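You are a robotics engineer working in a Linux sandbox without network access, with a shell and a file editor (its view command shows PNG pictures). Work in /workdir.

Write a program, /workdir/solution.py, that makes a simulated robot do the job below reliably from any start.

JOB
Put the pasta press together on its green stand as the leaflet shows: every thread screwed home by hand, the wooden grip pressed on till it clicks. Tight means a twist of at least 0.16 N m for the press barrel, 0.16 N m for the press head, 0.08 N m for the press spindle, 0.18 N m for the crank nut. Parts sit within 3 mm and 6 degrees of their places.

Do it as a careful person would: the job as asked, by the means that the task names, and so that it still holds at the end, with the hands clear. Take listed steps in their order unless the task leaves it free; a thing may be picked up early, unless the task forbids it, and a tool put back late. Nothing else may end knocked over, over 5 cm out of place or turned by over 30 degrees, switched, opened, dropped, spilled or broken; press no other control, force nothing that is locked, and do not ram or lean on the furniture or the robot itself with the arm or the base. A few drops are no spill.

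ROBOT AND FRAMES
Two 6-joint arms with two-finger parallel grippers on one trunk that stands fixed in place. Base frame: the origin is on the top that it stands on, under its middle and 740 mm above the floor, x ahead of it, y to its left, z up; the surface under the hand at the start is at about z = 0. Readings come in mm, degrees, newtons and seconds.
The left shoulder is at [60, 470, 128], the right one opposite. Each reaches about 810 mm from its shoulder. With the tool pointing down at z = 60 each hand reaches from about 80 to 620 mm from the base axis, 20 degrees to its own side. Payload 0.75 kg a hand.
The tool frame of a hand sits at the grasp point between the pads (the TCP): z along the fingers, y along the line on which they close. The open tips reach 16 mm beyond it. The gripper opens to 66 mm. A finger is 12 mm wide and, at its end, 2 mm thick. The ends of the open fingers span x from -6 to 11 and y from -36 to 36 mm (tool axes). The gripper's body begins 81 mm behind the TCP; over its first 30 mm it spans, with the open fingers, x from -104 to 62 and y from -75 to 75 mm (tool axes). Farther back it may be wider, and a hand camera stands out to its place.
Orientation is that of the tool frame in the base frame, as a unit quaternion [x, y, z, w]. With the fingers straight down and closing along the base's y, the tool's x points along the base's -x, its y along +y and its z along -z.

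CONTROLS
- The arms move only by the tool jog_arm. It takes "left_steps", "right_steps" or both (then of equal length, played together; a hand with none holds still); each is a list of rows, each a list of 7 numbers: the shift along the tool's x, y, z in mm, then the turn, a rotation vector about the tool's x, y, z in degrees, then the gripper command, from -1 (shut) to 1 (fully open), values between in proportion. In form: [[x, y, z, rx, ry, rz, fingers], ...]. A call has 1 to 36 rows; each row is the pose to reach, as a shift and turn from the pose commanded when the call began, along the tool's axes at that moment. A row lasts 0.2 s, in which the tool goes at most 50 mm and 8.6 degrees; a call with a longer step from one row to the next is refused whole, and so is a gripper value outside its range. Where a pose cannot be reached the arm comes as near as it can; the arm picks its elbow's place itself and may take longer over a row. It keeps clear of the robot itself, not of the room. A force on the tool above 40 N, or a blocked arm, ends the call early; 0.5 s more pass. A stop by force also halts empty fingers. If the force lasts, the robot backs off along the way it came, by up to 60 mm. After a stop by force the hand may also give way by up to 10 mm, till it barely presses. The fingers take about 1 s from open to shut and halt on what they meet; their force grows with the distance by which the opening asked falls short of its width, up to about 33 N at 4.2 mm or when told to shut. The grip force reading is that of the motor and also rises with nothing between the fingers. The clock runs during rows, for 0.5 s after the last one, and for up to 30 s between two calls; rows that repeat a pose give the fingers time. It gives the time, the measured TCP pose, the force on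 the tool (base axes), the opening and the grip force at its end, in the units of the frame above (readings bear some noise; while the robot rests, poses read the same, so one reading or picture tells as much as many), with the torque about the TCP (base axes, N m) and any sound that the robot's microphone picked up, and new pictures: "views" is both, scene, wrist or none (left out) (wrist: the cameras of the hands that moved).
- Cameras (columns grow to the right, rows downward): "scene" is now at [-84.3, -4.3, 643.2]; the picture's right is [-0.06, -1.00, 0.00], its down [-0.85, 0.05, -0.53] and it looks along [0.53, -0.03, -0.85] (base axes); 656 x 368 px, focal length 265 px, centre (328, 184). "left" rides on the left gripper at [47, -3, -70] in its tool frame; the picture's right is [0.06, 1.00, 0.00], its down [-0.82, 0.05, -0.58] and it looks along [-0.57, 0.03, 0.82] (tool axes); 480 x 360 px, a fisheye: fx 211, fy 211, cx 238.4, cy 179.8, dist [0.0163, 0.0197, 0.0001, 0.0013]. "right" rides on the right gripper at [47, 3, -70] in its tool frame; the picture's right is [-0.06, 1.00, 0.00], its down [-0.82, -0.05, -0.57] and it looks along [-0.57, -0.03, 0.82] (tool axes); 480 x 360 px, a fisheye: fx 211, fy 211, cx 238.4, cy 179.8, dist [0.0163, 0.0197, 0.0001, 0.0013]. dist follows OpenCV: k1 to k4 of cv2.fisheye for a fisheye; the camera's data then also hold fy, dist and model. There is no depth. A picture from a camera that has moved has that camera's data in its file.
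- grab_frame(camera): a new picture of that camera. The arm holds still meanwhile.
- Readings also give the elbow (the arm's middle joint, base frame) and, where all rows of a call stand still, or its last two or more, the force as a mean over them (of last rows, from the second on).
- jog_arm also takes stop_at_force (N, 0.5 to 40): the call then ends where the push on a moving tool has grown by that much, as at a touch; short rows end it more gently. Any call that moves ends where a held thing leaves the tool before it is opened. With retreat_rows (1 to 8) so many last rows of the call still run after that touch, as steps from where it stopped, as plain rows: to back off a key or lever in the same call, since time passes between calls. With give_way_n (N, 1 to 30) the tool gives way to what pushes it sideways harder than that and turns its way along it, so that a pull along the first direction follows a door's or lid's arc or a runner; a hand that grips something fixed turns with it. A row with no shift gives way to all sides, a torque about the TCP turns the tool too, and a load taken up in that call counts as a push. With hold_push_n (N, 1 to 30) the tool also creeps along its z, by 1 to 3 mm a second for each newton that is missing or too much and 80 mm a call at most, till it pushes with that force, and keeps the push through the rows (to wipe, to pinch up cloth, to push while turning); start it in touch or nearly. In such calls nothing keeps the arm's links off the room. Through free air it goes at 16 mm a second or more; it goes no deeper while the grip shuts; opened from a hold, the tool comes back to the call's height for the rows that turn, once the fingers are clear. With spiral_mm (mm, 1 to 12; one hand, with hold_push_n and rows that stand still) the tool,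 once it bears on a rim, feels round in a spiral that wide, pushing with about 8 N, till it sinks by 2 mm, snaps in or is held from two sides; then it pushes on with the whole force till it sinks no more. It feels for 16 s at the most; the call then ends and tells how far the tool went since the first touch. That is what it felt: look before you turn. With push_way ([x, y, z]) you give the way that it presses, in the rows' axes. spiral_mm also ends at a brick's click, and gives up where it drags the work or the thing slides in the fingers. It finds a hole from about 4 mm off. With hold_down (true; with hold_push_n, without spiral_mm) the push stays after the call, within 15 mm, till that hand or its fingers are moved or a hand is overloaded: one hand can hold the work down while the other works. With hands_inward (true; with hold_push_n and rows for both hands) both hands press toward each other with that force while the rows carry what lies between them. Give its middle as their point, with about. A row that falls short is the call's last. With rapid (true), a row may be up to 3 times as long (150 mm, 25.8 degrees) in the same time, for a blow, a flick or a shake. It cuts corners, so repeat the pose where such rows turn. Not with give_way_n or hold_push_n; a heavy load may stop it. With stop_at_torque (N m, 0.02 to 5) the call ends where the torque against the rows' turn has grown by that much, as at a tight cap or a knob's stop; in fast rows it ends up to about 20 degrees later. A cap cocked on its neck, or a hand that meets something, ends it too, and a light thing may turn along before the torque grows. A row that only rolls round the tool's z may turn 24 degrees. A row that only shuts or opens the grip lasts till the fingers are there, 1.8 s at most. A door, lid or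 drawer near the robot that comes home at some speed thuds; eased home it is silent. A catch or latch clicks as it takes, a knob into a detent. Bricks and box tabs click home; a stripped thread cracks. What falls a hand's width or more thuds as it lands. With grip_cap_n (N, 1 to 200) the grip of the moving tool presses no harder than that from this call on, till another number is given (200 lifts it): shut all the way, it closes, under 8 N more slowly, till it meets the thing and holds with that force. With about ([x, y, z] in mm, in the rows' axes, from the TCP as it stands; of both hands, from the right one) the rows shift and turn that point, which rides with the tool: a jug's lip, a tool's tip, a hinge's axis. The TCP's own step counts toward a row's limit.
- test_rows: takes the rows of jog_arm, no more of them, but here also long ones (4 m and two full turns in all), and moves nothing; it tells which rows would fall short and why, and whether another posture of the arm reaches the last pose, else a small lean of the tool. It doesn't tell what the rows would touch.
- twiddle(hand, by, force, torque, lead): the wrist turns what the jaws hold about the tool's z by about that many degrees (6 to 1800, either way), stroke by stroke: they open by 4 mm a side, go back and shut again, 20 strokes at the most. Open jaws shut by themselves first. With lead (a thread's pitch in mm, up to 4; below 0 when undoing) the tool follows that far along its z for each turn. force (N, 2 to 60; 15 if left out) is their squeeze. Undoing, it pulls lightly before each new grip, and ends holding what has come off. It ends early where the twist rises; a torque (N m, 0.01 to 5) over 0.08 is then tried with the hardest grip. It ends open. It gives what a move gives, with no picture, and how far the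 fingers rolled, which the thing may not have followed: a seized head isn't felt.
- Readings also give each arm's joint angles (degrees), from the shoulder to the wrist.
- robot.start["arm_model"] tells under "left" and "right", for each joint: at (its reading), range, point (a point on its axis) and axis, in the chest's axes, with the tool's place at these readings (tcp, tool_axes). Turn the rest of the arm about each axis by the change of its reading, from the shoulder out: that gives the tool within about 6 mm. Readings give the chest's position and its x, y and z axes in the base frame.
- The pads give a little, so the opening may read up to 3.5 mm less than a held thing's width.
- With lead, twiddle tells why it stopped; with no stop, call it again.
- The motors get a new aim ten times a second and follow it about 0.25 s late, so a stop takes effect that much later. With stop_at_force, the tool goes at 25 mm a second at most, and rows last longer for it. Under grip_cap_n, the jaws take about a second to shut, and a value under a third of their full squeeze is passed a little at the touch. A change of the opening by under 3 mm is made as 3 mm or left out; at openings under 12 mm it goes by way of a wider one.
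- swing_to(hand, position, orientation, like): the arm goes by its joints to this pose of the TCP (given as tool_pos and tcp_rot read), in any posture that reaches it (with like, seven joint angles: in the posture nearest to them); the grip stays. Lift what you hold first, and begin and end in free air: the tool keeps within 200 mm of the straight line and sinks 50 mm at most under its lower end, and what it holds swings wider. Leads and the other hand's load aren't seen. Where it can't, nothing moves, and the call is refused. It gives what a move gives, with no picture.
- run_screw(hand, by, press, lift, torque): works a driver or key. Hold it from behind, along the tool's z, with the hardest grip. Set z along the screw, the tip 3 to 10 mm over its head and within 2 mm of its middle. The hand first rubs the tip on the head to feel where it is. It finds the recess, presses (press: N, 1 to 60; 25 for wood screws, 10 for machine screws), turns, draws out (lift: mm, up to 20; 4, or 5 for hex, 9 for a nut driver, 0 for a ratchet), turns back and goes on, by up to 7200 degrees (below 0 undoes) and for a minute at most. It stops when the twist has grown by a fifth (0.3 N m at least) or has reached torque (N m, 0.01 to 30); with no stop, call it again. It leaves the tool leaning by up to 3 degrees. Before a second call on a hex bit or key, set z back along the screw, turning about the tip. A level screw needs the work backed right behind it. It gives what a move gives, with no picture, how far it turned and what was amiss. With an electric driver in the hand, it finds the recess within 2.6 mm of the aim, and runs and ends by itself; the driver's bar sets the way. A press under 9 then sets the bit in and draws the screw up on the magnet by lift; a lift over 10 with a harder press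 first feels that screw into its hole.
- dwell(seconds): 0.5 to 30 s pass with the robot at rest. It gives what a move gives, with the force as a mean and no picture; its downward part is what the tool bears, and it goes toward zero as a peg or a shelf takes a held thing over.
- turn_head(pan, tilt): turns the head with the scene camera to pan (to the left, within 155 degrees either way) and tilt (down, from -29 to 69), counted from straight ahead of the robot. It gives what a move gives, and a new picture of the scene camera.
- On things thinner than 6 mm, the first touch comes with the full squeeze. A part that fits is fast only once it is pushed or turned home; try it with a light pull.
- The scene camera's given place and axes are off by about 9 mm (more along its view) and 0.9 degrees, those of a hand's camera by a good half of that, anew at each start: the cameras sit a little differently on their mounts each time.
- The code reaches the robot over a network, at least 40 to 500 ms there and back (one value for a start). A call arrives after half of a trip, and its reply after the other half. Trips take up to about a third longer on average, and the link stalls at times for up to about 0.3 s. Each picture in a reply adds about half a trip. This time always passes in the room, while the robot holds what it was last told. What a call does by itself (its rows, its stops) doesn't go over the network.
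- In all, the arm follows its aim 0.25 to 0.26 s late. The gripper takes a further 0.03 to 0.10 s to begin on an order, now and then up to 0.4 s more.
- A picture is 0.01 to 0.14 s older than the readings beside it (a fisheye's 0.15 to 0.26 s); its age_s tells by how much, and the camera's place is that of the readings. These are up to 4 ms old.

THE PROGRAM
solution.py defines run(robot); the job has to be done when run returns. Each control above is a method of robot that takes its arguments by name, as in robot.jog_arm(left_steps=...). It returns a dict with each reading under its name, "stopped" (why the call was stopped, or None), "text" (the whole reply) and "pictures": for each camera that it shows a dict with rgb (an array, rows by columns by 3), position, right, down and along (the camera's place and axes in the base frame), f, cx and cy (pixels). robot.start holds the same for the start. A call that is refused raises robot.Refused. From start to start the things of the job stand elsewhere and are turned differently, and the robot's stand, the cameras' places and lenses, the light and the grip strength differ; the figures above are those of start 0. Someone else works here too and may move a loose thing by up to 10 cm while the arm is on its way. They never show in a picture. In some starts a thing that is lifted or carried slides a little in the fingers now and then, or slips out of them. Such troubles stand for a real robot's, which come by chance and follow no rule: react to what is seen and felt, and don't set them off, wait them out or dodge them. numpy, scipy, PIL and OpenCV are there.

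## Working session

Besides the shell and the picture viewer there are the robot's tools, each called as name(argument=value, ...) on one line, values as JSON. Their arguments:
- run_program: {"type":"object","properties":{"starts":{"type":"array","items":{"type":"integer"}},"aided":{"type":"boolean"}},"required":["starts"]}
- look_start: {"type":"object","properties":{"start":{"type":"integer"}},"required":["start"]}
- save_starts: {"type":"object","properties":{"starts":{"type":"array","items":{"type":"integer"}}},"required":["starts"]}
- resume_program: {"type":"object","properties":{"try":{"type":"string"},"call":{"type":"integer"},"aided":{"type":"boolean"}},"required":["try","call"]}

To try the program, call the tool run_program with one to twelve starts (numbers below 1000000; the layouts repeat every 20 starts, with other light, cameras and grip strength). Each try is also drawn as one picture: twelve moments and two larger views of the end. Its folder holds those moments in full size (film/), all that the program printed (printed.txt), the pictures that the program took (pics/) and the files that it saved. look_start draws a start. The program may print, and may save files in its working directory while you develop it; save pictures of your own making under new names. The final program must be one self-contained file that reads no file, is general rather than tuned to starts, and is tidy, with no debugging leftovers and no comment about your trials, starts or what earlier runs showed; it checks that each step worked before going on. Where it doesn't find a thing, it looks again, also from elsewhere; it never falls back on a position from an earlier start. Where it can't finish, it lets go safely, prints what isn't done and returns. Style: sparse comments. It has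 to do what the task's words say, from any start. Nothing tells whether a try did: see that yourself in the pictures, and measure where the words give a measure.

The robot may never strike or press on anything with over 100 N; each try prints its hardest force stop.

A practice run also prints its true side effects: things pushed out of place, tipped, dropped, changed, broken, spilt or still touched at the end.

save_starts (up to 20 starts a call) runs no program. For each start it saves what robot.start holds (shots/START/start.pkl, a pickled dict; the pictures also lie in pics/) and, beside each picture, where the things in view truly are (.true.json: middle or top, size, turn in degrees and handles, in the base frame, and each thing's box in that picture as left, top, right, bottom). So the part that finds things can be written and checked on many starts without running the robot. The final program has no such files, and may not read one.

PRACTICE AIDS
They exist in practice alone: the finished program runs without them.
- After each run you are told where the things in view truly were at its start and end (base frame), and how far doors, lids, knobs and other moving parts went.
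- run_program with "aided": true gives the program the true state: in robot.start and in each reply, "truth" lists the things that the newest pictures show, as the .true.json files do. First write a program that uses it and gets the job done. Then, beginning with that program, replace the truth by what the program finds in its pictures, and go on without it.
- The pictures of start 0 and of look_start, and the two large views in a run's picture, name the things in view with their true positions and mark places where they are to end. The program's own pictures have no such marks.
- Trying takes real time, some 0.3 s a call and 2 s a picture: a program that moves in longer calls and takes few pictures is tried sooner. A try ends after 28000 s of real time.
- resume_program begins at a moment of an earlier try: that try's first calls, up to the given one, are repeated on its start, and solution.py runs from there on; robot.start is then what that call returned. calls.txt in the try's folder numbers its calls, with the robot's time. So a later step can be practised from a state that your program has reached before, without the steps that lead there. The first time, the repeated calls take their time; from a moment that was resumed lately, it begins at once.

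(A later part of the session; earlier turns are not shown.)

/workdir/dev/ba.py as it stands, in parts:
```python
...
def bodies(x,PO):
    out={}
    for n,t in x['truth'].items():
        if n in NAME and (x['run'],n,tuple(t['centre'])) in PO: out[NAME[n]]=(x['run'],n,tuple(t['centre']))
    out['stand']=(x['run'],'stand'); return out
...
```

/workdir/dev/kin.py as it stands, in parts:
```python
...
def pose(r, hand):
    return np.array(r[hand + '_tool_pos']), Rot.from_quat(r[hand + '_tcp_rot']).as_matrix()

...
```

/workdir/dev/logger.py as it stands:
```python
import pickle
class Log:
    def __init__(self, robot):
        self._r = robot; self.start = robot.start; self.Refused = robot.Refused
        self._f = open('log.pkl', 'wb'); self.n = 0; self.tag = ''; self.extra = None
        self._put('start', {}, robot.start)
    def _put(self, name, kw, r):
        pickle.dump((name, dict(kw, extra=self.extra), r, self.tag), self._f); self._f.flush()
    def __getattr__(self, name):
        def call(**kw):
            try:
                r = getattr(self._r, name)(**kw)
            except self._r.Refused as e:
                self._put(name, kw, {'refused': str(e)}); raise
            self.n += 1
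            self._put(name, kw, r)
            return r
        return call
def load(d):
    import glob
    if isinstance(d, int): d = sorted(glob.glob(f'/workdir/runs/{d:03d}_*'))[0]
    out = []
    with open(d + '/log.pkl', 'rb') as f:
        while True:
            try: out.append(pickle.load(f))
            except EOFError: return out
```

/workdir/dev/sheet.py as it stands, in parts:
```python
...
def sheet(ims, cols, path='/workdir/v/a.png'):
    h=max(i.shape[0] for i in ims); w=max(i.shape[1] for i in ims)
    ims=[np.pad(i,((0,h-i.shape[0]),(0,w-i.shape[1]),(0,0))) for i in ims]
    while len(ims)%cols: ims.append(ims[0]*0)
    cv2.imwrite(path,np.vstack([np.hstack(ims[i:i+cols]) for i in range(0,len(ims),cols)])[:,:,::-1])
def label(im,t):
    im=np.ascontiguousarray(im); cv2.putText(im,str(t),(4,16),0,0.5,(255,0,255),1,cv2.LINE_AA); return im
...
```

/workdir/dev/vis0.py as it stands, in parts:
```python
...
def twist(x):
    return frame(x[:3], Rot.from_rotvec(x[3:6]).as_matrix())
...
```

```bash
cd /workdir/dev; cat > t12.py <<'E'
from boot import *
import glob
S={}
for d in sorted(glob.glob('/workdir/runs/00[6]*')):
    cmd={}
    for n,kw,r,tag in load(d):
        if n=='swing_to': cmd[kw['hand']]=(np.array(kw['position']),Rot.from_quat(kw['orientation']).as_matrix())
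        if n!='jog_arm' or 't' not in r: continue
        e=kw['extra']; h=e['hand']; p0,R0=cmd[h]
        Q=[ik(h,p0+R0@w[:3],R0@Rot.from_rotvec(np.radians(w[3:6])).as_matrix()) for w in kw[h+'_steps']]; cmd[h]=e['cmd']
        q=ik(h,*pose(r,h))
        if r['stopped'] or q is None or any(x is None for x in Q): print('skip',d,r['stopped']); continue
        p,Rm,O,A=fk(h,q,True); J=np.vstack([np.cross(A,p-O).T/1000,A.T])
        tau=J.T@np.r_[r.get(h+'_mean force',r[h+'_contact_force']),r[h+'_wrist_torque']]
        S.setdefault(d[-1]+h[0],[]).append((h,np.degrees(Q),np.degrees(q),tau,(h+'_mean force') in r))
def levers(h,q):
    p,R,O,A=fk(h,np.radians(q),True); t=lambda x,j: np.cross(x-O[j],[0,0,-1])@A[j]/1000
    return np.array([[0,0,0],[t(O[2],1),t(O[4],1),t(p,1)],[0,t(O[4],2),t(p,2)],[0,0,t(p,3)],[0,0,t(p,4)],[0,0,0]])
for key,L in S.items():
    G=[np.array([levers(x[0],q) for q in x[1]]) for x in L]; 
    for j in range(6):
        def sim(v):
            a=None; out=[]
            for x,g in zip(L,G):
                for qc,gg in zip(x[1][:,j],g[:,j]):
                    s=gg@v[:3]+v[3]; f=v[4]+v[5]*abs(s); a=qc+s if a is None else np.clip(a,qc+s-f,qc+s+f)
                out.append(a-x[2][j])
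            return np.r_[out[3:],v*0.01]
        r=least_squares(sim,[0,1,1,0,.3,0.],loss='soft_l1',f_scale=.1)
        lag=np.array([x[1][-1,j]-x[2][j] for x in L if x[4]]); tau=np.array([x[3][j] for x in L if x[4]]); g=np.array([gg[-1,j] for x,gg in zip(L,G) if x[4]])
        c=np.linalg.lstsq(np.c_[lag,g],tau,rcond=None)[0]
        if key in('2l','4r','9l'): print(key,j,r.x,'rms %.2f of %.2f'%(np.std(r.fun),np.std(lag)),'| tau',c,'%.2f'%np.std(np.c_[lag,g]@c-tau))
E
python3 t12.py
```

```text
2l 0 [ 0.    0.    0.   -0.01 -0.01 -0.  ] rms 0.16 of 0.15 | tau [-0.15  0.    0.    0.  ] 0.29
2l 1 [ 2.04 -1.1   0.95  0.68  0.29  0.55] rms 0.31 of 0.68 | tau [ 0.04 -0.02 -1.58  1.05] 0.54
2l 2 [ 0.    6.91  0.64 -1.7   0.09  0.82] rms 0.47 of 0.65 | tau [-1.28 -0.    1.95 -4.46] 0.88
2l 3 [0.   0.   2.36 0.01 0.07 1.34] rms 0.15 of 0.32 | tau [0.11 0.   0.   0.75] 0.11
2l 4 [ 0.    0.    1.9  -0.1   0.21  1.17] rms 0.32 of 0.38 | tau [ 1.03  0.    0.   -4.09] 0.71
2l 5 [0.   0.   0.   0.01 0.19 0.  ] rms 0.23 of 0.28 | tau [0. 0. 0. 0.] 0.02
4r 0 [0.   0.   0.   0.01 0.05 0.  ] rms 0.13 of 0.15 | tau [0.03 0.   0.   0.  ] 0.25
4r 1 [ 6.47 -4.26  0.06  1.86  0.39  0.34] rms 0.23 of 0.51 | tau [-0.4  -0.26 -2.16  1.  ] 0.57
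4r 2 [ 0.   11.72  2.19 -3.65  0.2   0.59] rms 0.48 of 0.50 | tau [-0.97 -0.    3.78 -5.08] 0.99
4r 3 [ 0.    0.    1.63 -0.04  0.17  0.74] rms 0.24 of 0.30 | tau [ 0.07  0.    0.   -0.28] 0.08
4r 4 [ 0.    0.    0.84 -0.03  0.21  3.01] rms 0.32 of 0.33 | tau [-0.02  0.    0.   -2.4 ] 0.77
4r 5 [0.   0.   0.   0.02 0.2  0.  ] rms 0.26 of 0.29 | tau [0. 0. 0. 0.] 0.03
9l 0 [0.   0.   0.   0.02 0.08 0.  ] rms 0.11 of 0.13 | tau [0.25 0.   0.   0.  ] 0.13
9l 1 [-2.26  4.38  0.62 -0.93  0.15  0.63] rms 0.13 of 0.48 | tau [-0.15  0.1   0.93 -1.37] 0.35
9l 2 [ 0.   -3.34  0.87  1.29  0.18  0.51] rms 0.18 of 0.35 | tau [-2.13 -0.    4.72 -7.84] 0.49
9l 3 [ 0.    0.    1.89 -0.01  0.14  0.57] rms 0.14 of 0.24 | tau [-0.08  0.    0.   -1.12] 0.05
9l 4 [ 0.    0.    0.25 -0.12  0.73 -4.15] rms 0.18 of 0.20 | tau [ 1.15  0.    0.   -6.14] 0.54
9l 5 [0.   0.   0.   0.02 0.2  0.  ] rms 0.21 of 0.27 | tau [-0.  0.  0.  0.] 0.03
```

```bash
mkdir -p /workdir/dev/old; cd /workdir/dev; mv t[1-8].py t1[0-2].py data[0-2].pkl old/ 2>/dev/null
cat > m1_geometry.py <<'E'
import cv2
import numpy as np
from scipy.optimize import least_squares
from scipy.spatial import ConvexHull
from scipy.spatial.transform import Rotation

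DEG = np.pi / 180
UP = np.array([0.0, 0.0, 1.0])


# ---------------------------------------------------------------- poses and kinematics

def unit(v):
    return v / np.maximum(np.linalg.norm(v, axis=-1, keepdims=True), 1e-9)


def wrap(angle, period=2 * np.pi):
    return (angle + period / 2) % period - period / 2


def ry(a):
    c, s = np.cos(a), np.sin(a)
    return np.array([[c, 0, s], [0, 1, 0], [-s, 0, c]])


def rz(a):
    c, s = np.cos(a), np.sin(a)
    return np.array([[c, -s, 0], [s, c, 0], [0, 0, 1]])


def rotation(vector):
    return cv2.Rodrigues(np.array(vector, float))[0]


def frame(p=(0, 0, 0), R=np.eye(3)):
    T = np.eye(4)
    T[:3, :3], T[:3, 3] = R, p
    return T


def inv(T):
    return frame(-T[:3, :3].T @ T[:3, 3], T[:3, :3].T)


def carry(T, X):
    return np.asarray(X, float) @ T[:3, :3].T + T[:3, 3]


def shifted(T, by):
    return frame(T[:3, 3] + by, T[:3, :3])


def nudged(T, twist):
    """T shifted and turned about its own origin, in the outer frame's axes."""
    return frame(T[:3, 3] + twist[:3], rotation(twist[3:]) @ T[:3, :3])


def between(A, B):
    """The twist that nudges A into B."""
    return np.r_[B[:3, 3] - A[:3, 3], Rotation.from_matrix(B[:3, :3] @ A[:3, :3].T).as_rotvec()]


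def spun(T, centre, angle):
    """T turned about the vertical through centre."""
    return frame(centre + rz(angle) @ (T[:3, 3] - centre), rz(angle) @ T[:3, :3])


def yaw_of(T):
    return np.arctan2(T[1, 0] - T[0, 1], T[0, 0] + T[1, 1])


def pointing(azimuth, lean):
    """Fingers down, their tips leaning toward the azimuth."""
    return rz(azimuth) @ ry(np.pi - lean)


SIDE = {'left': 1.0, 'right': -1.0}
UPPER_ARM, FOREARM, HAND, BEND = 305.94, 300.0, 199.75, 11.31 * DEG
JOINT_LOW = np.array([-170, -95, 28, -165, 18, -168]) * DEG
JOINT_HIGH = np.array([170, 65, 160, 165, 121, 168]) * DEG


def shoulder(hand):
    return np.array([60.0, 470.0 * SIDE[hand], 128.0])


def chain(hand, q):
    """The tool's pose, a point on each joint's axis, and the axes."""
    m, base = -SIDE[hand], shoulder(hand)
    turret = rz(m * q[0])
    elbow = base + turret @ ry(q[1] + BEND)[:, 2] * UPPER_ARM
    fore = turret @ ry(q[1] + q[2]) @ rz(m * q[3])
    wrist = elbow + fore[:, 2] * FOREARM
    R = fore @ ry(q[4]) @ rz(m * q[5])
    axes = np.array([m * UP, turret[:, 1], turret[:, 1], m * fore[:, 2], fore[:, 1], m * R[:, 2]])
    return frame(wrist + R[:, 2] * HAND, R), np.array([base, base, elbow, elbow, wrist, wrist]), axes


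def forward(hand, q):
    return chain(hand, q)[0]


def inverse(hand, T):
    m = -SIDE[hand]
    d = T[:3, 3] - T[:3, 2] * HAND - shoulder(hand)
    c = np.clip((d @ d - UPPER_ARM ** 2 - FOREARM ** 2) / (2 * UPPER_ARM * FOREARM), -1, 1)
    bend, azimuth = np.arccos(c), np.arctan2(d[1], d[0])
    rise = np.arctan2(np.hypot(d[0], d[1]), d[2]) - np.arctan2(FOREARM * np.sin(bend), UPPER_ARM + FOREARM * c)
    M = (rz(azimuth) @ ry(rise + bend)).T @ T[:3, :3]
    return np.array([m * azimuth, rise - BEND, bend + BEND, m * np.arctan2(M[1, 2], M[0, 2]),
                     np.arccos(np.clip(M[2, 2], -1, 1)), m * np.arctan2(M[2, 1], -M[2, 0])])


def leeway(q):
    """How far the joints are from the ends of their useful range."""
    return np.minimum(q - JOINT_LOW, JOINT_HIGH - q).min()
E
cat > m2_shapes.py <<'E'
from m1_geometry import *


# ---------------------------------------------------------------- shapes, for seeing and for keeping clear

def stretch(a, b, out, step):
    n = max(1, int(np.linalg.norm(b - a) / step))
    return a + (b - a) * ((np.arange(n) + 0.5) / n)[:, None], np.tile(unit(b - a), (n, 1)), np.tile(out, (n, 1))


def circle(x, y, r, z, step):
    a = np.linspace(0, 2 * np.pi, max(10, int(2 * np.pi * r / step)), endpoint=False)
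    out = np.stack([np.cos(a), np.sin(a), 0 * a], 1)
    return out * r + [x, y, z], np.stack([-out[:, 1], out[:, 0], 0 * a], 1), out


class Hull:
    def __init__(self, corners):
        corners = np.array(corners, float)
        hull = ConvexHull(corners)
        N = hull.equations[:, :3]
        self.planes = np.unique(hull.equations.round(6), axis=0)
        self.edges = [(*corners[np.delete(hull.simplices[i], k)], N[i], N[j])
                      for i, near in enumerate(hull.neighbors) for k, j in enumerate(near)
                      if j > i and N[i] @ N[j] < 0.999]

    def enter(self, eye, rays):
        rate, gap = rays @ self.planes[:, :3].T, -(self.planes[:, :3] @ eye + self.planes[:, 3])
        t = gap / np.where(np.abs(rate) < 1e-9, 1e-9, rate)
        first, last = np.where(rate < 0, t, 0).max(1), np.where(rate >= 0, t, np.inf).min(1)
        return np.where((first <= last) & (last > 0), first, np.inf)

    def outline(self, eye, step):
        for a, b, m, n in self.edges:
            if (m @ (eye - a) > 0) != (n @ (eye - a) > 0):
                yield stretch(a, b, m + n, step)

    def distance(self, X):
        return (X @ self.planes[:, :3].T + self.planes[:, 3]).max(1)

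    def points(self, step):
        return np.vstack([np.vstack([a, b, stretch(a, b, m, step)[0]]) for a, b, m, _ in self.edges])


class Cone:
    def __init__(self, r0, z0, r1, z1, x=0):
        self.r0, self.z0, self.r1, self.z1, self.x = r0, z0, r1, z1, x
        self.slope = (r1 - r0) / (z1 - z0)

    def radius(self, z):
        return self.r0 + self.slope * (z - self.z0)

    def enter(self, eye, rays):
        dz = np.where(np.abs(rays[:, 2]) < 1e-9, 1e-9, rays[:, 2])
        first, last = np.sort([(self.z0 - eye[2]) / dz, (self.z1 - eye[2]) / dz], axis=0)
        first = np.maximum(first, 0)
        x, y, r = eye[0] - self.x, eye[1], self.radius(eye[2])
        A = rays[:, 0] ** 2 + rays[:, 1] ** 2 - (self.slope * dz) ** 2 + 1e-12
        B = x * rays[:, 0] + y * rays[:, 1] - r * self.slope * dz
        C = x * x + y * y - r * r
        root = B * B - A * C
        side = np.where(root >= 0, (-B - np.sqrt(np.abs(root))) / A, np.inf)
        t = np.where(A * first ** 2 + 2 * B * first + C <= 0, first, side)
        return np.where((t >= first) & (t <= last), t, np.inf)

    def outline(self, eye, step):
        for r, z, cap in ((self.r0, self.z0, -1), (self.r1, self.z1, 1)):
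            X, along, out = circle(self.x, 0, r, z, step)
            side = unit(out - self.slope * UP)
            keep = (((eye - X) * side).sum(1) > 0) != (cap * (eye[2] - z) > 0)
            yield X[keep], along[keep], side[keep] + cap * UP
        x, y = eye[0] - self.x, eye[1]
        ratio = self.radius(eye[2]) / max(np.hypot(x, y), 1e-9)
        if abs(ratio) < 1:
            for a in np.arctan2(y, x) + np.arccos(ratio) * np.array([-1, 1]):
                out = np.array([np.cos(a), np.sin(a), 0])
                yield stretch(out * self.r0 + [self.x, 0, self.z0], out * self.r1 + [self.x, 0, self.z1],
                              out - self.slope * UP, step)

    def distance(self, X):
        side = np.hypot(X[:, 0] - self.x, X[:, 1]) - self.radius(np.clip(X[:, 2], self.z0, self.z1))
        end = np.maximum(self.z0 - X[:, 2], X[:, 2] - self.z1)
        return np.where((side > 0) & (end > 0), np.hypot(side, end), np.maximum(side, end))

    def points(self, step):
        heights = np.linspace(self.z0, self.z1, int((self.z1 - self.z0) / step) + 2)
        return np.vstack([circle(self.x, 0, self.radius(z), z, step)[0] for z in heights])


def turned(*profile):
    return [Cone(*a, *b) for a, b in zip(profile, profile[1:]) if b[1] > a[1]]


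def box(x0, x1, y0, y1, z0, z1):
    return Hull([(x, y, z) for x in (x0, x1) for y in (y0, y1) for z in (z0, z1)])


class Shape:
    """Convex pieces, with rings and lines drawn on them. Blind pieces hide things but show no edges."""

    def __init__(self, pieces, rings=(), lines=(), blind=()):
        self.pieces, self.rings, self.lines = list(pieces), rings, lines
        self.solids = self.pieces + list(blind)
        self.cloud = np.unique(np.vstack([piece.points(16) for piece in self.solids]).round(1), axis=0)
        self.middle = (self.cloud.min(0) + self.cloud.max(0)) / 2
        self.size = np.linalg.norm(self.cloud - self.middle, axis=1).max() + 1

    def enter(self, eye, rays):
        return np.min([piece.enter(eye, rays) for piece in self.solids], axis=0)

    def distance(self, X):
        return np.min([piece.distance(X) for piece in self.solids], axis=0)

    def outline(self, eye, step):
        """Visible edge points, their directions, their outward normals, and which lie on the silhouette."""
        rims = [s for piece in self.pieces for s in piece.outline(eye, step)]
        marks = [circle(*ring, step) for ring in self.rings]
        marks += [stretch(np.array(a, float), np.array(b, float), np.ones(3), step) for a, b in self.lines]
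        X, along, out = (np.concatenate(a) for a in zip(*rims, *marks))
        drawn = np.arange(len(X)) >= sum(len(s[0]) for s in rims)
        normal = unit(np.cross(X - eye, along))
        normal *= np.where((normal * out).sum(1) < 0, -1, 1)[:, None]
        far = np.linalg.norm(X - eye, axis=1)
        behind = self.enter(eye, unit(X + np.where(drawn[:, None], 0, 0.4) * normal - eye))
        keep = behind > far + np.where(drawn, -1, 8)
        return X[keep], along[keep], normal[keep], np.isinf(behind[keep])


def finger(gap, side, sections):
    return Hull([(x, side * (gap / 2 + y), z) for z, xs, ys in sections for x in xs for y in ys])


def fingertips(gap):
    sections = ((15.9, (-1.25, 8.8), (0, 1.2)), (-10, (-10.3, 13.8), (2.5, 13.4)))
    return Shape([finger(gap, side, sections) for side in (-1, 1)],
                 blind=[box(-40, 30, -80, 80, -30, -9)])


def fingers(gap):
    wedge = ((16.3, (-1.8, 9.3), (-0.3, 1.8)), (-10, (-11, 14.5), (2, 14)), (-45, (-28, 27), (3, 30)))
    root = ((-45, (-34, 31), (3, 32)), (-78, (-34, 24), (3, 32)))
    return Shape([finger(gap, side, sections) for side in (-1, 1) for sections in (wedge, root)])


GRIPPER = Shape([box(-34, 34, -77, 77, -105, -75), box(-37, 28, -36, 36, -215, -105),
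                 box(-117, -34, -32, 32, -130, -95), box(34, 64, -12, 12, -92, -66)])

SQUARE = [(5.9, 5.9, 10.9), (-5.9, 5.9, 10.9), (-5.9, -5.9, 10.9), (5.9, -5.9, 10.9)]
CRANK_THROW = 75.8
SHAPES = {
    'die': Shape(turned((20.1, 0), (20.1, 15.3), (19.4, 16))),
    'barrel': Shape(turned((29.3, 0), (29.3, 12.3), (22.2, 28.8), (22.2, 55), (22.85, 55), (22.85, 84),
                           (23, 84), (23, 103.5))),
    'piston': Shape(turned((18.4, 0), (18.4, 61), (17.4, 62))),
    'head': Shape(turned((27.5, 0), (28.2, 0.7), (28.2, 18.4), (25.1, 20.8), (12.9, 20.8), (12.9, 33.2)),
                  rings=[(0, 0, 7.75, 33.2)]),
    'spindle': Shape(turned((7, 0), (7, 40), (12.5, 40), (12.5, 59)) + turned((3.3, 70.5), (3.3, 84)),
                     blind=turned((7.5, 59), (7.5, 70.5))),
    'crank': Shape([Cone(14.5, 0, 14.5, 10.9), box(0, 86.9, -8.1, 8.1, 0, 10.2),
                    Cone(3.7, 10.2, 3.7, 29.8, x=CRANK_THROW)], lines=list(zip(SQUARE, SQUARE[1:] + SQUARE[:1]))),
    'nut': Shape(turned((11.5, 0), (12.5, 1), (12.5, 13), (11.5, 14)), rings=[(0, 0, 3.55, 14)]),
    'grip': Shape(turned((8.1, 0), (9.4, 14.8), (11.9, 34), (11.5, 45), (8, 51.4))),
    'holder': Shape(turned((30.6, 0), (31.6, 1), (31.6, 31), (30.6, 32)), rings=[(0, 0, 7.4, 32)]),
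    'stand': Shape([box(-59.05, 59.05, -86.9, 86.9, 0, 10.2), Cone(25.4, 82.4, 25.4, 94), Cone(40, 68.2, 40, 82.4),
                    box(-18.6, 18.6, 53.5, 68.8, 10.2, 81), box(-18.6, 18.6, -68.8, -53.5, 10.2, 81)],
                   rings=[(x, y, 7, 12.4) for x in (-46.15, 46.15) for y in (-74.15, 74.15)],
                   blind=[box(-15, 15, -60, 60, 68.2, 82.4)]),
    'leaflet': Shape([Hull([(x + dx, y, z) for x, z in ((0, 0), (135, 265)) for dx in (0, 3) for y in (-210, 210)])]),
    'mast': Shape([Cone(58, 0, 58, 50), Hull([(x + dx, y, z) for x, z in ((0, 0), (-70, 640))
                                              for dx in (-30, 30) for y in (-30, 30)])]),
    'foot': Shape(turned((110, 0), (110, 25), (70, 25), (70, 170))),
}
E
cat > m3_vision.py <<'E'
from m2_shapes import *


# ---------------------------------------------------------------- pictures

def sample(image, uv):
    flat = np.asarray(uv, np.float32).reshape(len(uv), -1, 2)
    found = cv2.remap(image, flat[..., 0], flat[..., 1], cv2.INTER_LINEAR, borderMode=cv2.BORDER_REPLICATE)
    return found.reshape(*uv.shape[:-1], -1)


class View:
    """A picture of a hand's camera, placed by the arm's calibration."""

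    def __init__(self, arm, picture):
        self.arm, self.rgb, self.q, self.gap = arm, picture['rgb'], arm.read_joints, arm.gap
        self.focal = np.array([picture['f'], picture['fy']])
        self.centre = np.array([picture['cx'], picture['cy']])
        self.bend = np.array([*picture['dist'][::-1], 1.0])
        self.fingers = fingers(self.gap)
        r, g, b = np.moveaxis(self.rgb.astype(np.float32) / 130, 2, 0)
        self.features = np.dstack([(r + g + b) / 3, 1.6 * (r - g), 0.8 * (r + g) - 1.6 * b])
        self.place()

    def place(self):
        self.tool = forward(self.arm.hand, self.q + self.arm.errors[:6])
        self.pose = self.tool @ nudged(self.arm.mount, self.arm.errors[6:])
        self.eye = self.pose[:3, 3]

    def project(self, X):
        v = (np.asarray(X, float) - self.eye) @ self.pose[:3, :3]
        r = np.maximum(np.hypot(v[..., 0], v[..., 1]), 1e-9)
        angle = np.arctan2(r, v[..., 2])
        return v[..., :2] * (angle * np.polyval(self.bend, angle ** 2) / r)[..., None] * self.focal + self.centre

    def rays(self, uv):
        m = (np.asarray(uv, float) - self.centre) / self.focal
        angle = r = np.maximum(np.hypot(m[..., 0], m[..., 1]), 1e-9)
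        for _ in range(8):
            angle = r / np.polyval(self.bend, angle ** 2)
        return np.concatenate([m * (np.sin(angle) / r)[..., None], np.cos(angle)[..., None]], -1) @ self.pose[:3, :3].T

    def point_at(self, uv, z):
        rays = self.rays(uv)
        return self.eye + rays * (z - self.eye[2]) / np.minimum(rays[..., 2:], -1e-3)

    def inside(self, uv):
        corner = np.array(self.rgb.shape[1::-1])
        return ((uv > 3) & (uv < corner - 4)).all(-1) & (np.linalg.norm(uv - self.centre, axis=-1) < 222)

    def depth(self, rays, bodies):
        """How far each ray runs before it meets one of the (shape, pose) bodies."""
        depth = np.full(len(rays), np.inf)
        for shape, T in bodies:
            to = carry(T, shape.middle) - self.eye
            near = rays @ to > np.sqrt(to @ to - shape.size ** 2) if to @ to > shape.size ** 2 else depth > 0
            if near.any():
                depth[near] = np.minimum(depth[near], shape.enter(carry(inv(T), self.eye), rays[near] @ T[:3, :3]))
        return depth

    def contour(self, shape, T, others, spacing=3.5):
        """The edges that this view shows of a body: points, pixels moved per mm, pixels, normals, silhouette."""
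        eye = carry(inv(T), self.eye)
        step = spacing * np.linalg.norm(eye - shape.middle) / self.focal[0]
        X, along, out, outer = shape.outline(eye, step)
        X, along, out = carry(T, X), along @ T[:3, :3].T, out @ T[:3, :3].T
        uv, far = self.project(X), np.linalg.norm(X - self.eye, axis=1)
        keep = self.inside(uv)
        for side in (-1, 1):
            keep &= self.depth(unit(X + side * out * far[:, None] / 130 - self.eye), others) > far - 1 + 3 * (side > 0)
        normal = unit(self.project(X + 0.1 * along) - uv)[:, ::-1] * [1, -1]
        gain = ((self.project(X + 0.1 * out) - uv) * normal).sum(1)[:, None] * 10
        return X[keep], (out * np.abs(gain))[keep], uv[keep], (normal * np.sign(gain))[keep], outer[keep]

    def edges(self, uv, normal, reach):
        """Offsets and weights of the edges found along each normal."""
        s = np.arange(-reach - 1, reach + 1.01, 0.5)
        across = (normal[:, ::-1] * [1, -1])[:, None, None] * np.array([-1.3, 0, 1.3])[:, None]
        f = sample(self.features, uv[:, None, None] + s[:, None, None] * normal[:, None, None] + across).mean(2)
        slope = np.linalg.norm(f[:, 3:-1] - f[:, 1:-3], axis=2)
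        a, b, c = slope[:, :-2], slope[:, 1:-1], slope[:, 2:]
        offset = s[3:-3] + 0.25 * np.clip((c - a) / np.maximum(2 * b - a - c, 1e-6), -1, 1)
        weight = b ** 3 / (b ** 2 + 0.05 ** 2) / np.maximum(slope.max(1, keepdims=True), 1e-6)
        return offset, weight * ((b >= a) & (b > c))


def spread(shift, turn, axes=np.eye(3)):
    """Columns of twists that say how far a pose may be off (mm and degrees along and about the axes)."""
    basis = np.zeros((6, 6))
    basis[:3, :3], basis[3:, 3:] = axes * shift, axes * turn * DEG
    return basis


class Fit:
    """A body's pose, fitted to the edges in a view from a guess with a given spread."""

    def __init__(self, view, shape, guess, basis, others=(), reach=6, hidden=True):
        others = list(others) + [(view.fingers, view.tool)] * hidden
        self.view, self.shape, self.pose, self.others = view, shape, guess, others
        self.score, self.count, self.covariance = 0.0, 0, basis @ basis.T
        x = np.zeros(basis.shape[1])
        for span in [r for r in (24, 12, 6) if r <= reach] + [3, 3]:
            X, gain, uv, normal, _ = view.contour(shape, self.pose, others)
            if len(X) < 8:
                self.score = 0.0
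                return
            J = np.hstack([gain, np.cross(X - self.pose[:3, 3], gain)]) @ basis
            offset, weight = view.edges(uv, normal, span)
            step = np.zeros(len(x))
            for width in span * np.array([0.55, 0.42, 0.33, 0.27]):
                p = weight * np.exp(-0.5 * ((offset - (J @ step)[:, None]) / width) ** 2)
                total = p.sum(1)
                trust = total / (total + 0.08) / width ** 2 / 3
                H = (J.T * trust) @ J + np.eye(len(x))
                step = np.linalg.solve(H, (J.T * trust) @ ((p * offset).sum(1) / np.maximum(total, 1e-9)) - x)
            x += step
            self.pose = nudged(guess, basis @ x)
        self.score, self.count = np.minimum(total * 1.5, 1).mean(), len(X)
        self.covariance, self.surprise = basis @ np.linalg.solve(H, basis.T), np.linalg.norm(x)


def colours(view):
    """Masks of the colours of the job's things, judged against the table's colour."""
    f = np.log(cv2.GaussianBlur(view.rgb, (0, 0), 0.7).astype(np.float32) + 6)
    light, red, blue = f.mean(2), f[..., 0] - f[..., 1], f[..., 2] - f[..., 1]
    grid = np.dstack(np.meshgrid(np.arange(0, f.shape[1], 6), np.arange(0, f.shape[0], 6))).reshape(-1, 2)
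    ground = view.point_at(grid, 0)
    u, v = grid[view.inside(grid) & (np.abs(ground[:, :2] - [270, 20]) < [300, 480]).all(1)].T
    if len(u) < 30:
        u, v = grid[view.inside(grid)].T
    table = light[v, u] >= np.percentile(light[v, u], 70)
    light, red, blue = (c - np.median(c[v[table], u[table]]) for c in (light, red, blue))
    return {
        'brass': (blue < -0.36) & (red > 0.03) & (red < -0.55 * blue) & (light > -1.9),
        'copper': (blue < -0.2) & (red > 0.36) & (red < -1.9 * blue) & (red > -0.6 * blue) & (light > -1.3),
        'red': (red > 0.5) & (red > -2.5 * blue),
        'blue': (blue > 0.28) & (red < -0.15) & (light > -1.7),
        'brown': (red > 0.18) & (red < 0.7) & (blue < 0) & (red > -1.0 * blue) & (light < -0.55),
        'wood': (red > 0.08) & (red < 0.35) & (blue < -0.1) & (blue > -0.42) & (light > -0.9),
        'green': (red < -0.12) & (blue < 0.12) & (light < -0.4),
    }


def patches(mask, least=12):
    """Pixel coordinates of each patch in a mask."""
    mask = cv2.morphologyEx(mask.astype(np.uint8), cv2.MORPH_OPEN, np.ones((2, 2)))
    count, labels, stats, _ = cv2.connectedComponentsWithStats(cv2.morphologyEx(mask, cv2.MORPH_CLOSE, np.ones((5, 5))))
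    return [np.argwhere(labels == i)[:, ::-1] for i in range(1, count) if stats[i, cv2.CC_STAT_AREA] >= least]


def share(view, mask, X):
    """The share of these points that show the mask's colour."""
    uv = view.project(X)
    uv = uv[view.inside(uv)]
    return sample(mask.astype(np.float32), uv).mean() if len(uv) else 0.0


def spot_stand(view):
    """The best fit of the stand round a brass ring on green, in a view that may be off by degrees."""
    masks, fits = colours(view), []
    for patch in patches(masks['brass'], 30):
        ring = view.point_at(patch, 90)
        centre = (ring.min(0) + ring.max(0)) / 2
        if not 38 < np.ptp(ring, axis=0).max() < 80 or not 120 < centre[0] < 520 or abs(centre[1]) > 320:
            continue
        if share(view, masks['green'], circle(*centre[:2], 34, 82, 8)[0]) < 0.45:
            continue
        for yaw in np.array([0, 15, -15, 30, -30, 45, -45, 60, -60, 75, -75, 90]) * DEG:
            fits.append(Fit(view, SHAPES['stand'], frame(centre * [1, 1, 0], rz(yaw)), spread(10, (4, 4, 6)), reach=12))
            if fits[-1].score > 0.65:
                break
    return max(fits, key=lambda fit: fit.score * min(1, fit.count / 150), default=None)


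# ---------------------------------------------------------------- calibration

ERROR_SIZE = np.r_[np.array([2, 0.8, 0.8, 2.5, 2.5, 2.5]) * DEG, 5, 5, 5, np.full(3, 0.5 * DEG)]


def calibrate(arms, stand, stand_fits, tip_fits):
    """Solves for each arm's joint and camera mount errors, and returns the stand's pose."""
    def sighting(fit, shift, turn):
        lever = np.eye(6)
        lever[:3, 3:] = np.cross(np.eye(3), fit.pose[:3, 3] - fit.view.eye).T
        noise = lever @ spread(shift, turn)
        weight = np.linalg.inv(np.linalg.cholesky(fit.covariance + noise @ noise.T))
        return fit.view, fit.view.pose, fit.pose, weight

    def unpack(x):
        errors = {arm: x[3 + 12 * i:15 + 12 * i] * ERROR_SIZE for i, arm in enumerate(arms)}
        return errors, nudged(stand, np.array([x[0] * 30, x[1] * 30, 0, 0, 0, x[2] * 0.1]))

    def misfit(x):
        errors, place = unpack(x)
        mounts = {arm: inv(nudged(arm.mount, errors[arm][6:])) for arm in arms}
        out = [x]
        for view, camera, seen, weight in stands:
            tool = forward(view.arm.hand, view.q + errors[view.arm][:6])
            out.append(weight @ between(seen, camera @ mounts[view.arm] @ inv(tool) @ place))
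        for view, camera, seen, weight in tips:
            out.append(weight @ between(seen, camera @ mounts[view.arm]))
        return np.concatenate(out)

    stands, tips = [sighting(fit, 0.6, 0.13) for fit in stand_fits], [sighting(fit, 0.2, 0.1) for fit in tip_fits]
    start = np.concatenate([np.zeros(3)] + [arm.errors / ERROR_SIZE for arm in arms])
    errors, place = unpack(least_squares(misfit, start, loss='soft_l1', f_scale=2, max_nfev=12).x)
    for arm in arms:
        arm.errors = errors[arm]
    return place
E
cat > devtools.py <<'E'
import sys; sys.path.insert(0,'/workdir/dev')
from m3_vision import *
from logger import load
from sheet import sheet, label
import pickle, time
np.set_printoptions(precision=2,suppress=True,linewidth=170)
def tool_of(r,h): return frame(r[h+'_tool_pos'],Rotation.from_quat(r[h+'_tcp_rot']).as_matrix())
def cam_of(p): return frame(p['position'],Rotation.from_matrix(np.array([p['right'],p['down'],p['along']]).T).as_matrix())
class FakeArm:
    def __init__(s,start,h):
        s.hand=h; s.errors=np.zeros(12); s.mount=inv(tool_of(start,h))@cam_of(start['pictures'][h])
def views_of(run):
    L=load(run); A={h:FakeArm(L[0][2],h) for h in SIDE}; V=[]; truth={}
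    for i,(n,kw,r,tag) in enumerate(L):
        if 't' in r: st=r
        for t in r.get('truth') or []: truth[t['name']]=t
        for h,p in (r.get('pictures') or {}).items():
            if h in SIDE and i:
                a=A[h]; a.read_joints=inverse(h,tool_of(st,h)); a.gap=st[h+'_finger_gap']; v=View(a,p); v.i=i; v.tag=tag; v.truth=dict(truth); V.append(v)
    return A,V
COL=[(255,0,255),(0,255,255),(0,255,0),(255,255,0),(255,0,0),(0,0,255)]
def draw(view,bodies,s=2,crop=None,text='',flip=False,gamma=1):
    rgb=view.rgb if gamma==1 else (255*(view.rgb/255)**gamma).astype(np.uint8)
    im=cv2.resize(rgb,None,fx=s,fy=s,interpolation=cv2.INTER_CUBIC)
    for k,b in enumerate(bodies):
        uv=view.contour(b.shape,b.pose,b.others)[2] if isinstance(b,Fit) else view.contour(b[0],b[1],b[2] if len(b)>2 else [(view.fingers,view.tool)])[2]
        for p in uv: cv2.circle(im,tuple(np.round(((p+.5)*s-.5)*16).astype(int)),12,COL[k%6],-1,cv2.LINE_AA,4)
    if crop: im=im[int(crop[1]*s):int(crop[3]*s),int(crop[0]*s):int(crop[2]*s)]
    return label(im[::-1,::-1] if flip else im,text)
NAME={'spaghetti die':'die','blue piston':'piston','press crank':'crank','press barrel':'barrel','press head':'head','crank nut':'nut','wooden crank grip':'grip','spindle holder':'holder','press spindle':'spindle','pasta press leaflet':'leaflet'}
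MID=dict(die=(0,0,8),piston=(0,0,31),crank=(36.5,0,17),barrel=(0,0,52.5),head=(0,0,17),nut=(0,0,7),grip=(0,0,26),holder=(0,0,16),spindle=(0,0,42))
def true_pose(t):
    k=NAME[t['name']]
    if k=='leaflet':
        R=rz(np.radians(t['yaw']+90)); return frame(np.array(t['centre'])*[1,1,0]-R@[88,0,0],R)
    R=rz(np.radians(t['yaw']))@ry(np.radians(t['tilt'] if k!='grip' else -t['tilt']))
    return frame(np.array(t['centre'])-R@MID[k],R)
E
cat > t1.py <<'E'
from devtools import *
for run in ('006_start2','006_start4','006_start9'):
    A,V=views_of('/workdir/runs/'+run); t0=time.time()
    tips=[Fit(v,fingertips(v.gap),v.tool,spread(5,.7),reach=24,hidden=False) for v in V if v.tag=='stand'][::6]
    print('tips',np.array([f.score for f in tips]),[f.count for f in tips],time.time()-t0)
    F=[spot_stand(v) for v in V if v.tag=='stand'][::2]; print(np.array([f.score if f else 0 for f in F]),time.time()-t0)
    F=[f for f in F if f and f.score>.55]; t0=time.time()
    S=calibrate(list(A.values()),frame(F[0].pose[:3,3]*[1,1,0]),F,[f for f in tips if f.score>.6]); print(S[:3,3],yaw_of(S)/DEG,time.time()-t0)
    for a in A.values(): print(a.errors[:6]/DEG,a.errors[6:9],a.errors[9:]/DEG)
for v in V: v.place()
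sheet([draw(v,[(SHAPES['stand'],S),(fingertips(v.gap),v.tool,[]),(v.fingers,v.tool,[])],1.5) for v in (V[1],V[3],V[8],V[-12])],2)
E
python3 t1.py
```

```text
tips [0. 0. 0. 0. 0. 0. 0. 0. 0.] [0, 0, 0, 0, 0, 0, 0, 0, 0] 0.16110658645629883
[0.85 0.85 0.86 0.   0.84 0.89 0.88 0.84 0.86 0.81 0.84 0.86 0.86 0.92 0.88 0.93 0.91 0.   0.83 0.91 0.94 0.   0.91 0.   0.   0.  ] 4.161954402923584
[353.76 -23.53   0.  ] -1.073409460735724 0.6891257762908936
[ 2.44  0.54 -0.54 -4.36 -3.13  0.95] [0.13 1.15 2.  ] [-0.56 -0.11 -0.05]
[-1.27  0.33 -0.16  0.25  1.87 -2.35] [-2.52  5.04  0.58] [-0.16 -0.06 -0.13]
tips [0. 0. 0. 0. 0. 0. 0. 0. 0.] [0, 0, 0, 0, 0, 0, 0, 0, 0] 0.16759347915649414
[0.89 0.91 0.92 0.92 0.   0.92 0.91 0.   0.94 0.94 0.   0.   0.94 0.   0.9  0.92 0.   0.89 0.89 0.9  0.88 0.   0.9  0.   0.91 0.93] 4.860912084579468
[305.07 130.96   0.  ] -0.031145901670729503 0.5766384601593018
[-0.28  0.35 -0.07 -0.33 -0.61  0.87] [-4.8   3.47  1.89] [ 0.71 -0.46 -0.06]
[-1.37 -0.22 -0.16  2.67  0.3   1.12] [-0.79 -1.38  1.54] [-0.31  0.01  0.05]
tips [0. 0. 0. 0. 0. 0. 0. 0. 0.] [0, 0, 0, 0, 0, 0, 0, 0, 0] 0.13757967948913574
[0.9  0.85 0.91 0.92 0.92 0.89 0.86 0.93 0.94 0.95 0.93 0.92 0.9  0.   0.91 0.94 0.87 0.93 0.   0.   0.9  0.64 0.97 0.   0.91 0.92] 3.203897476196289
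[303.45  79.85   0.  ] 0.27060566105404593 0.8299095630645752
[-0.88  0.12  0.12  1.23  0.02  0.67] [  1.36  -0.27 -12.33] [ 0.23 -0.28 -0.03]
[ 0.17  0.02  0.1  -0.58 -0.61  2.24] [-5.14  1.79 10.94] [ 0.3  -0.24  0.06]
```

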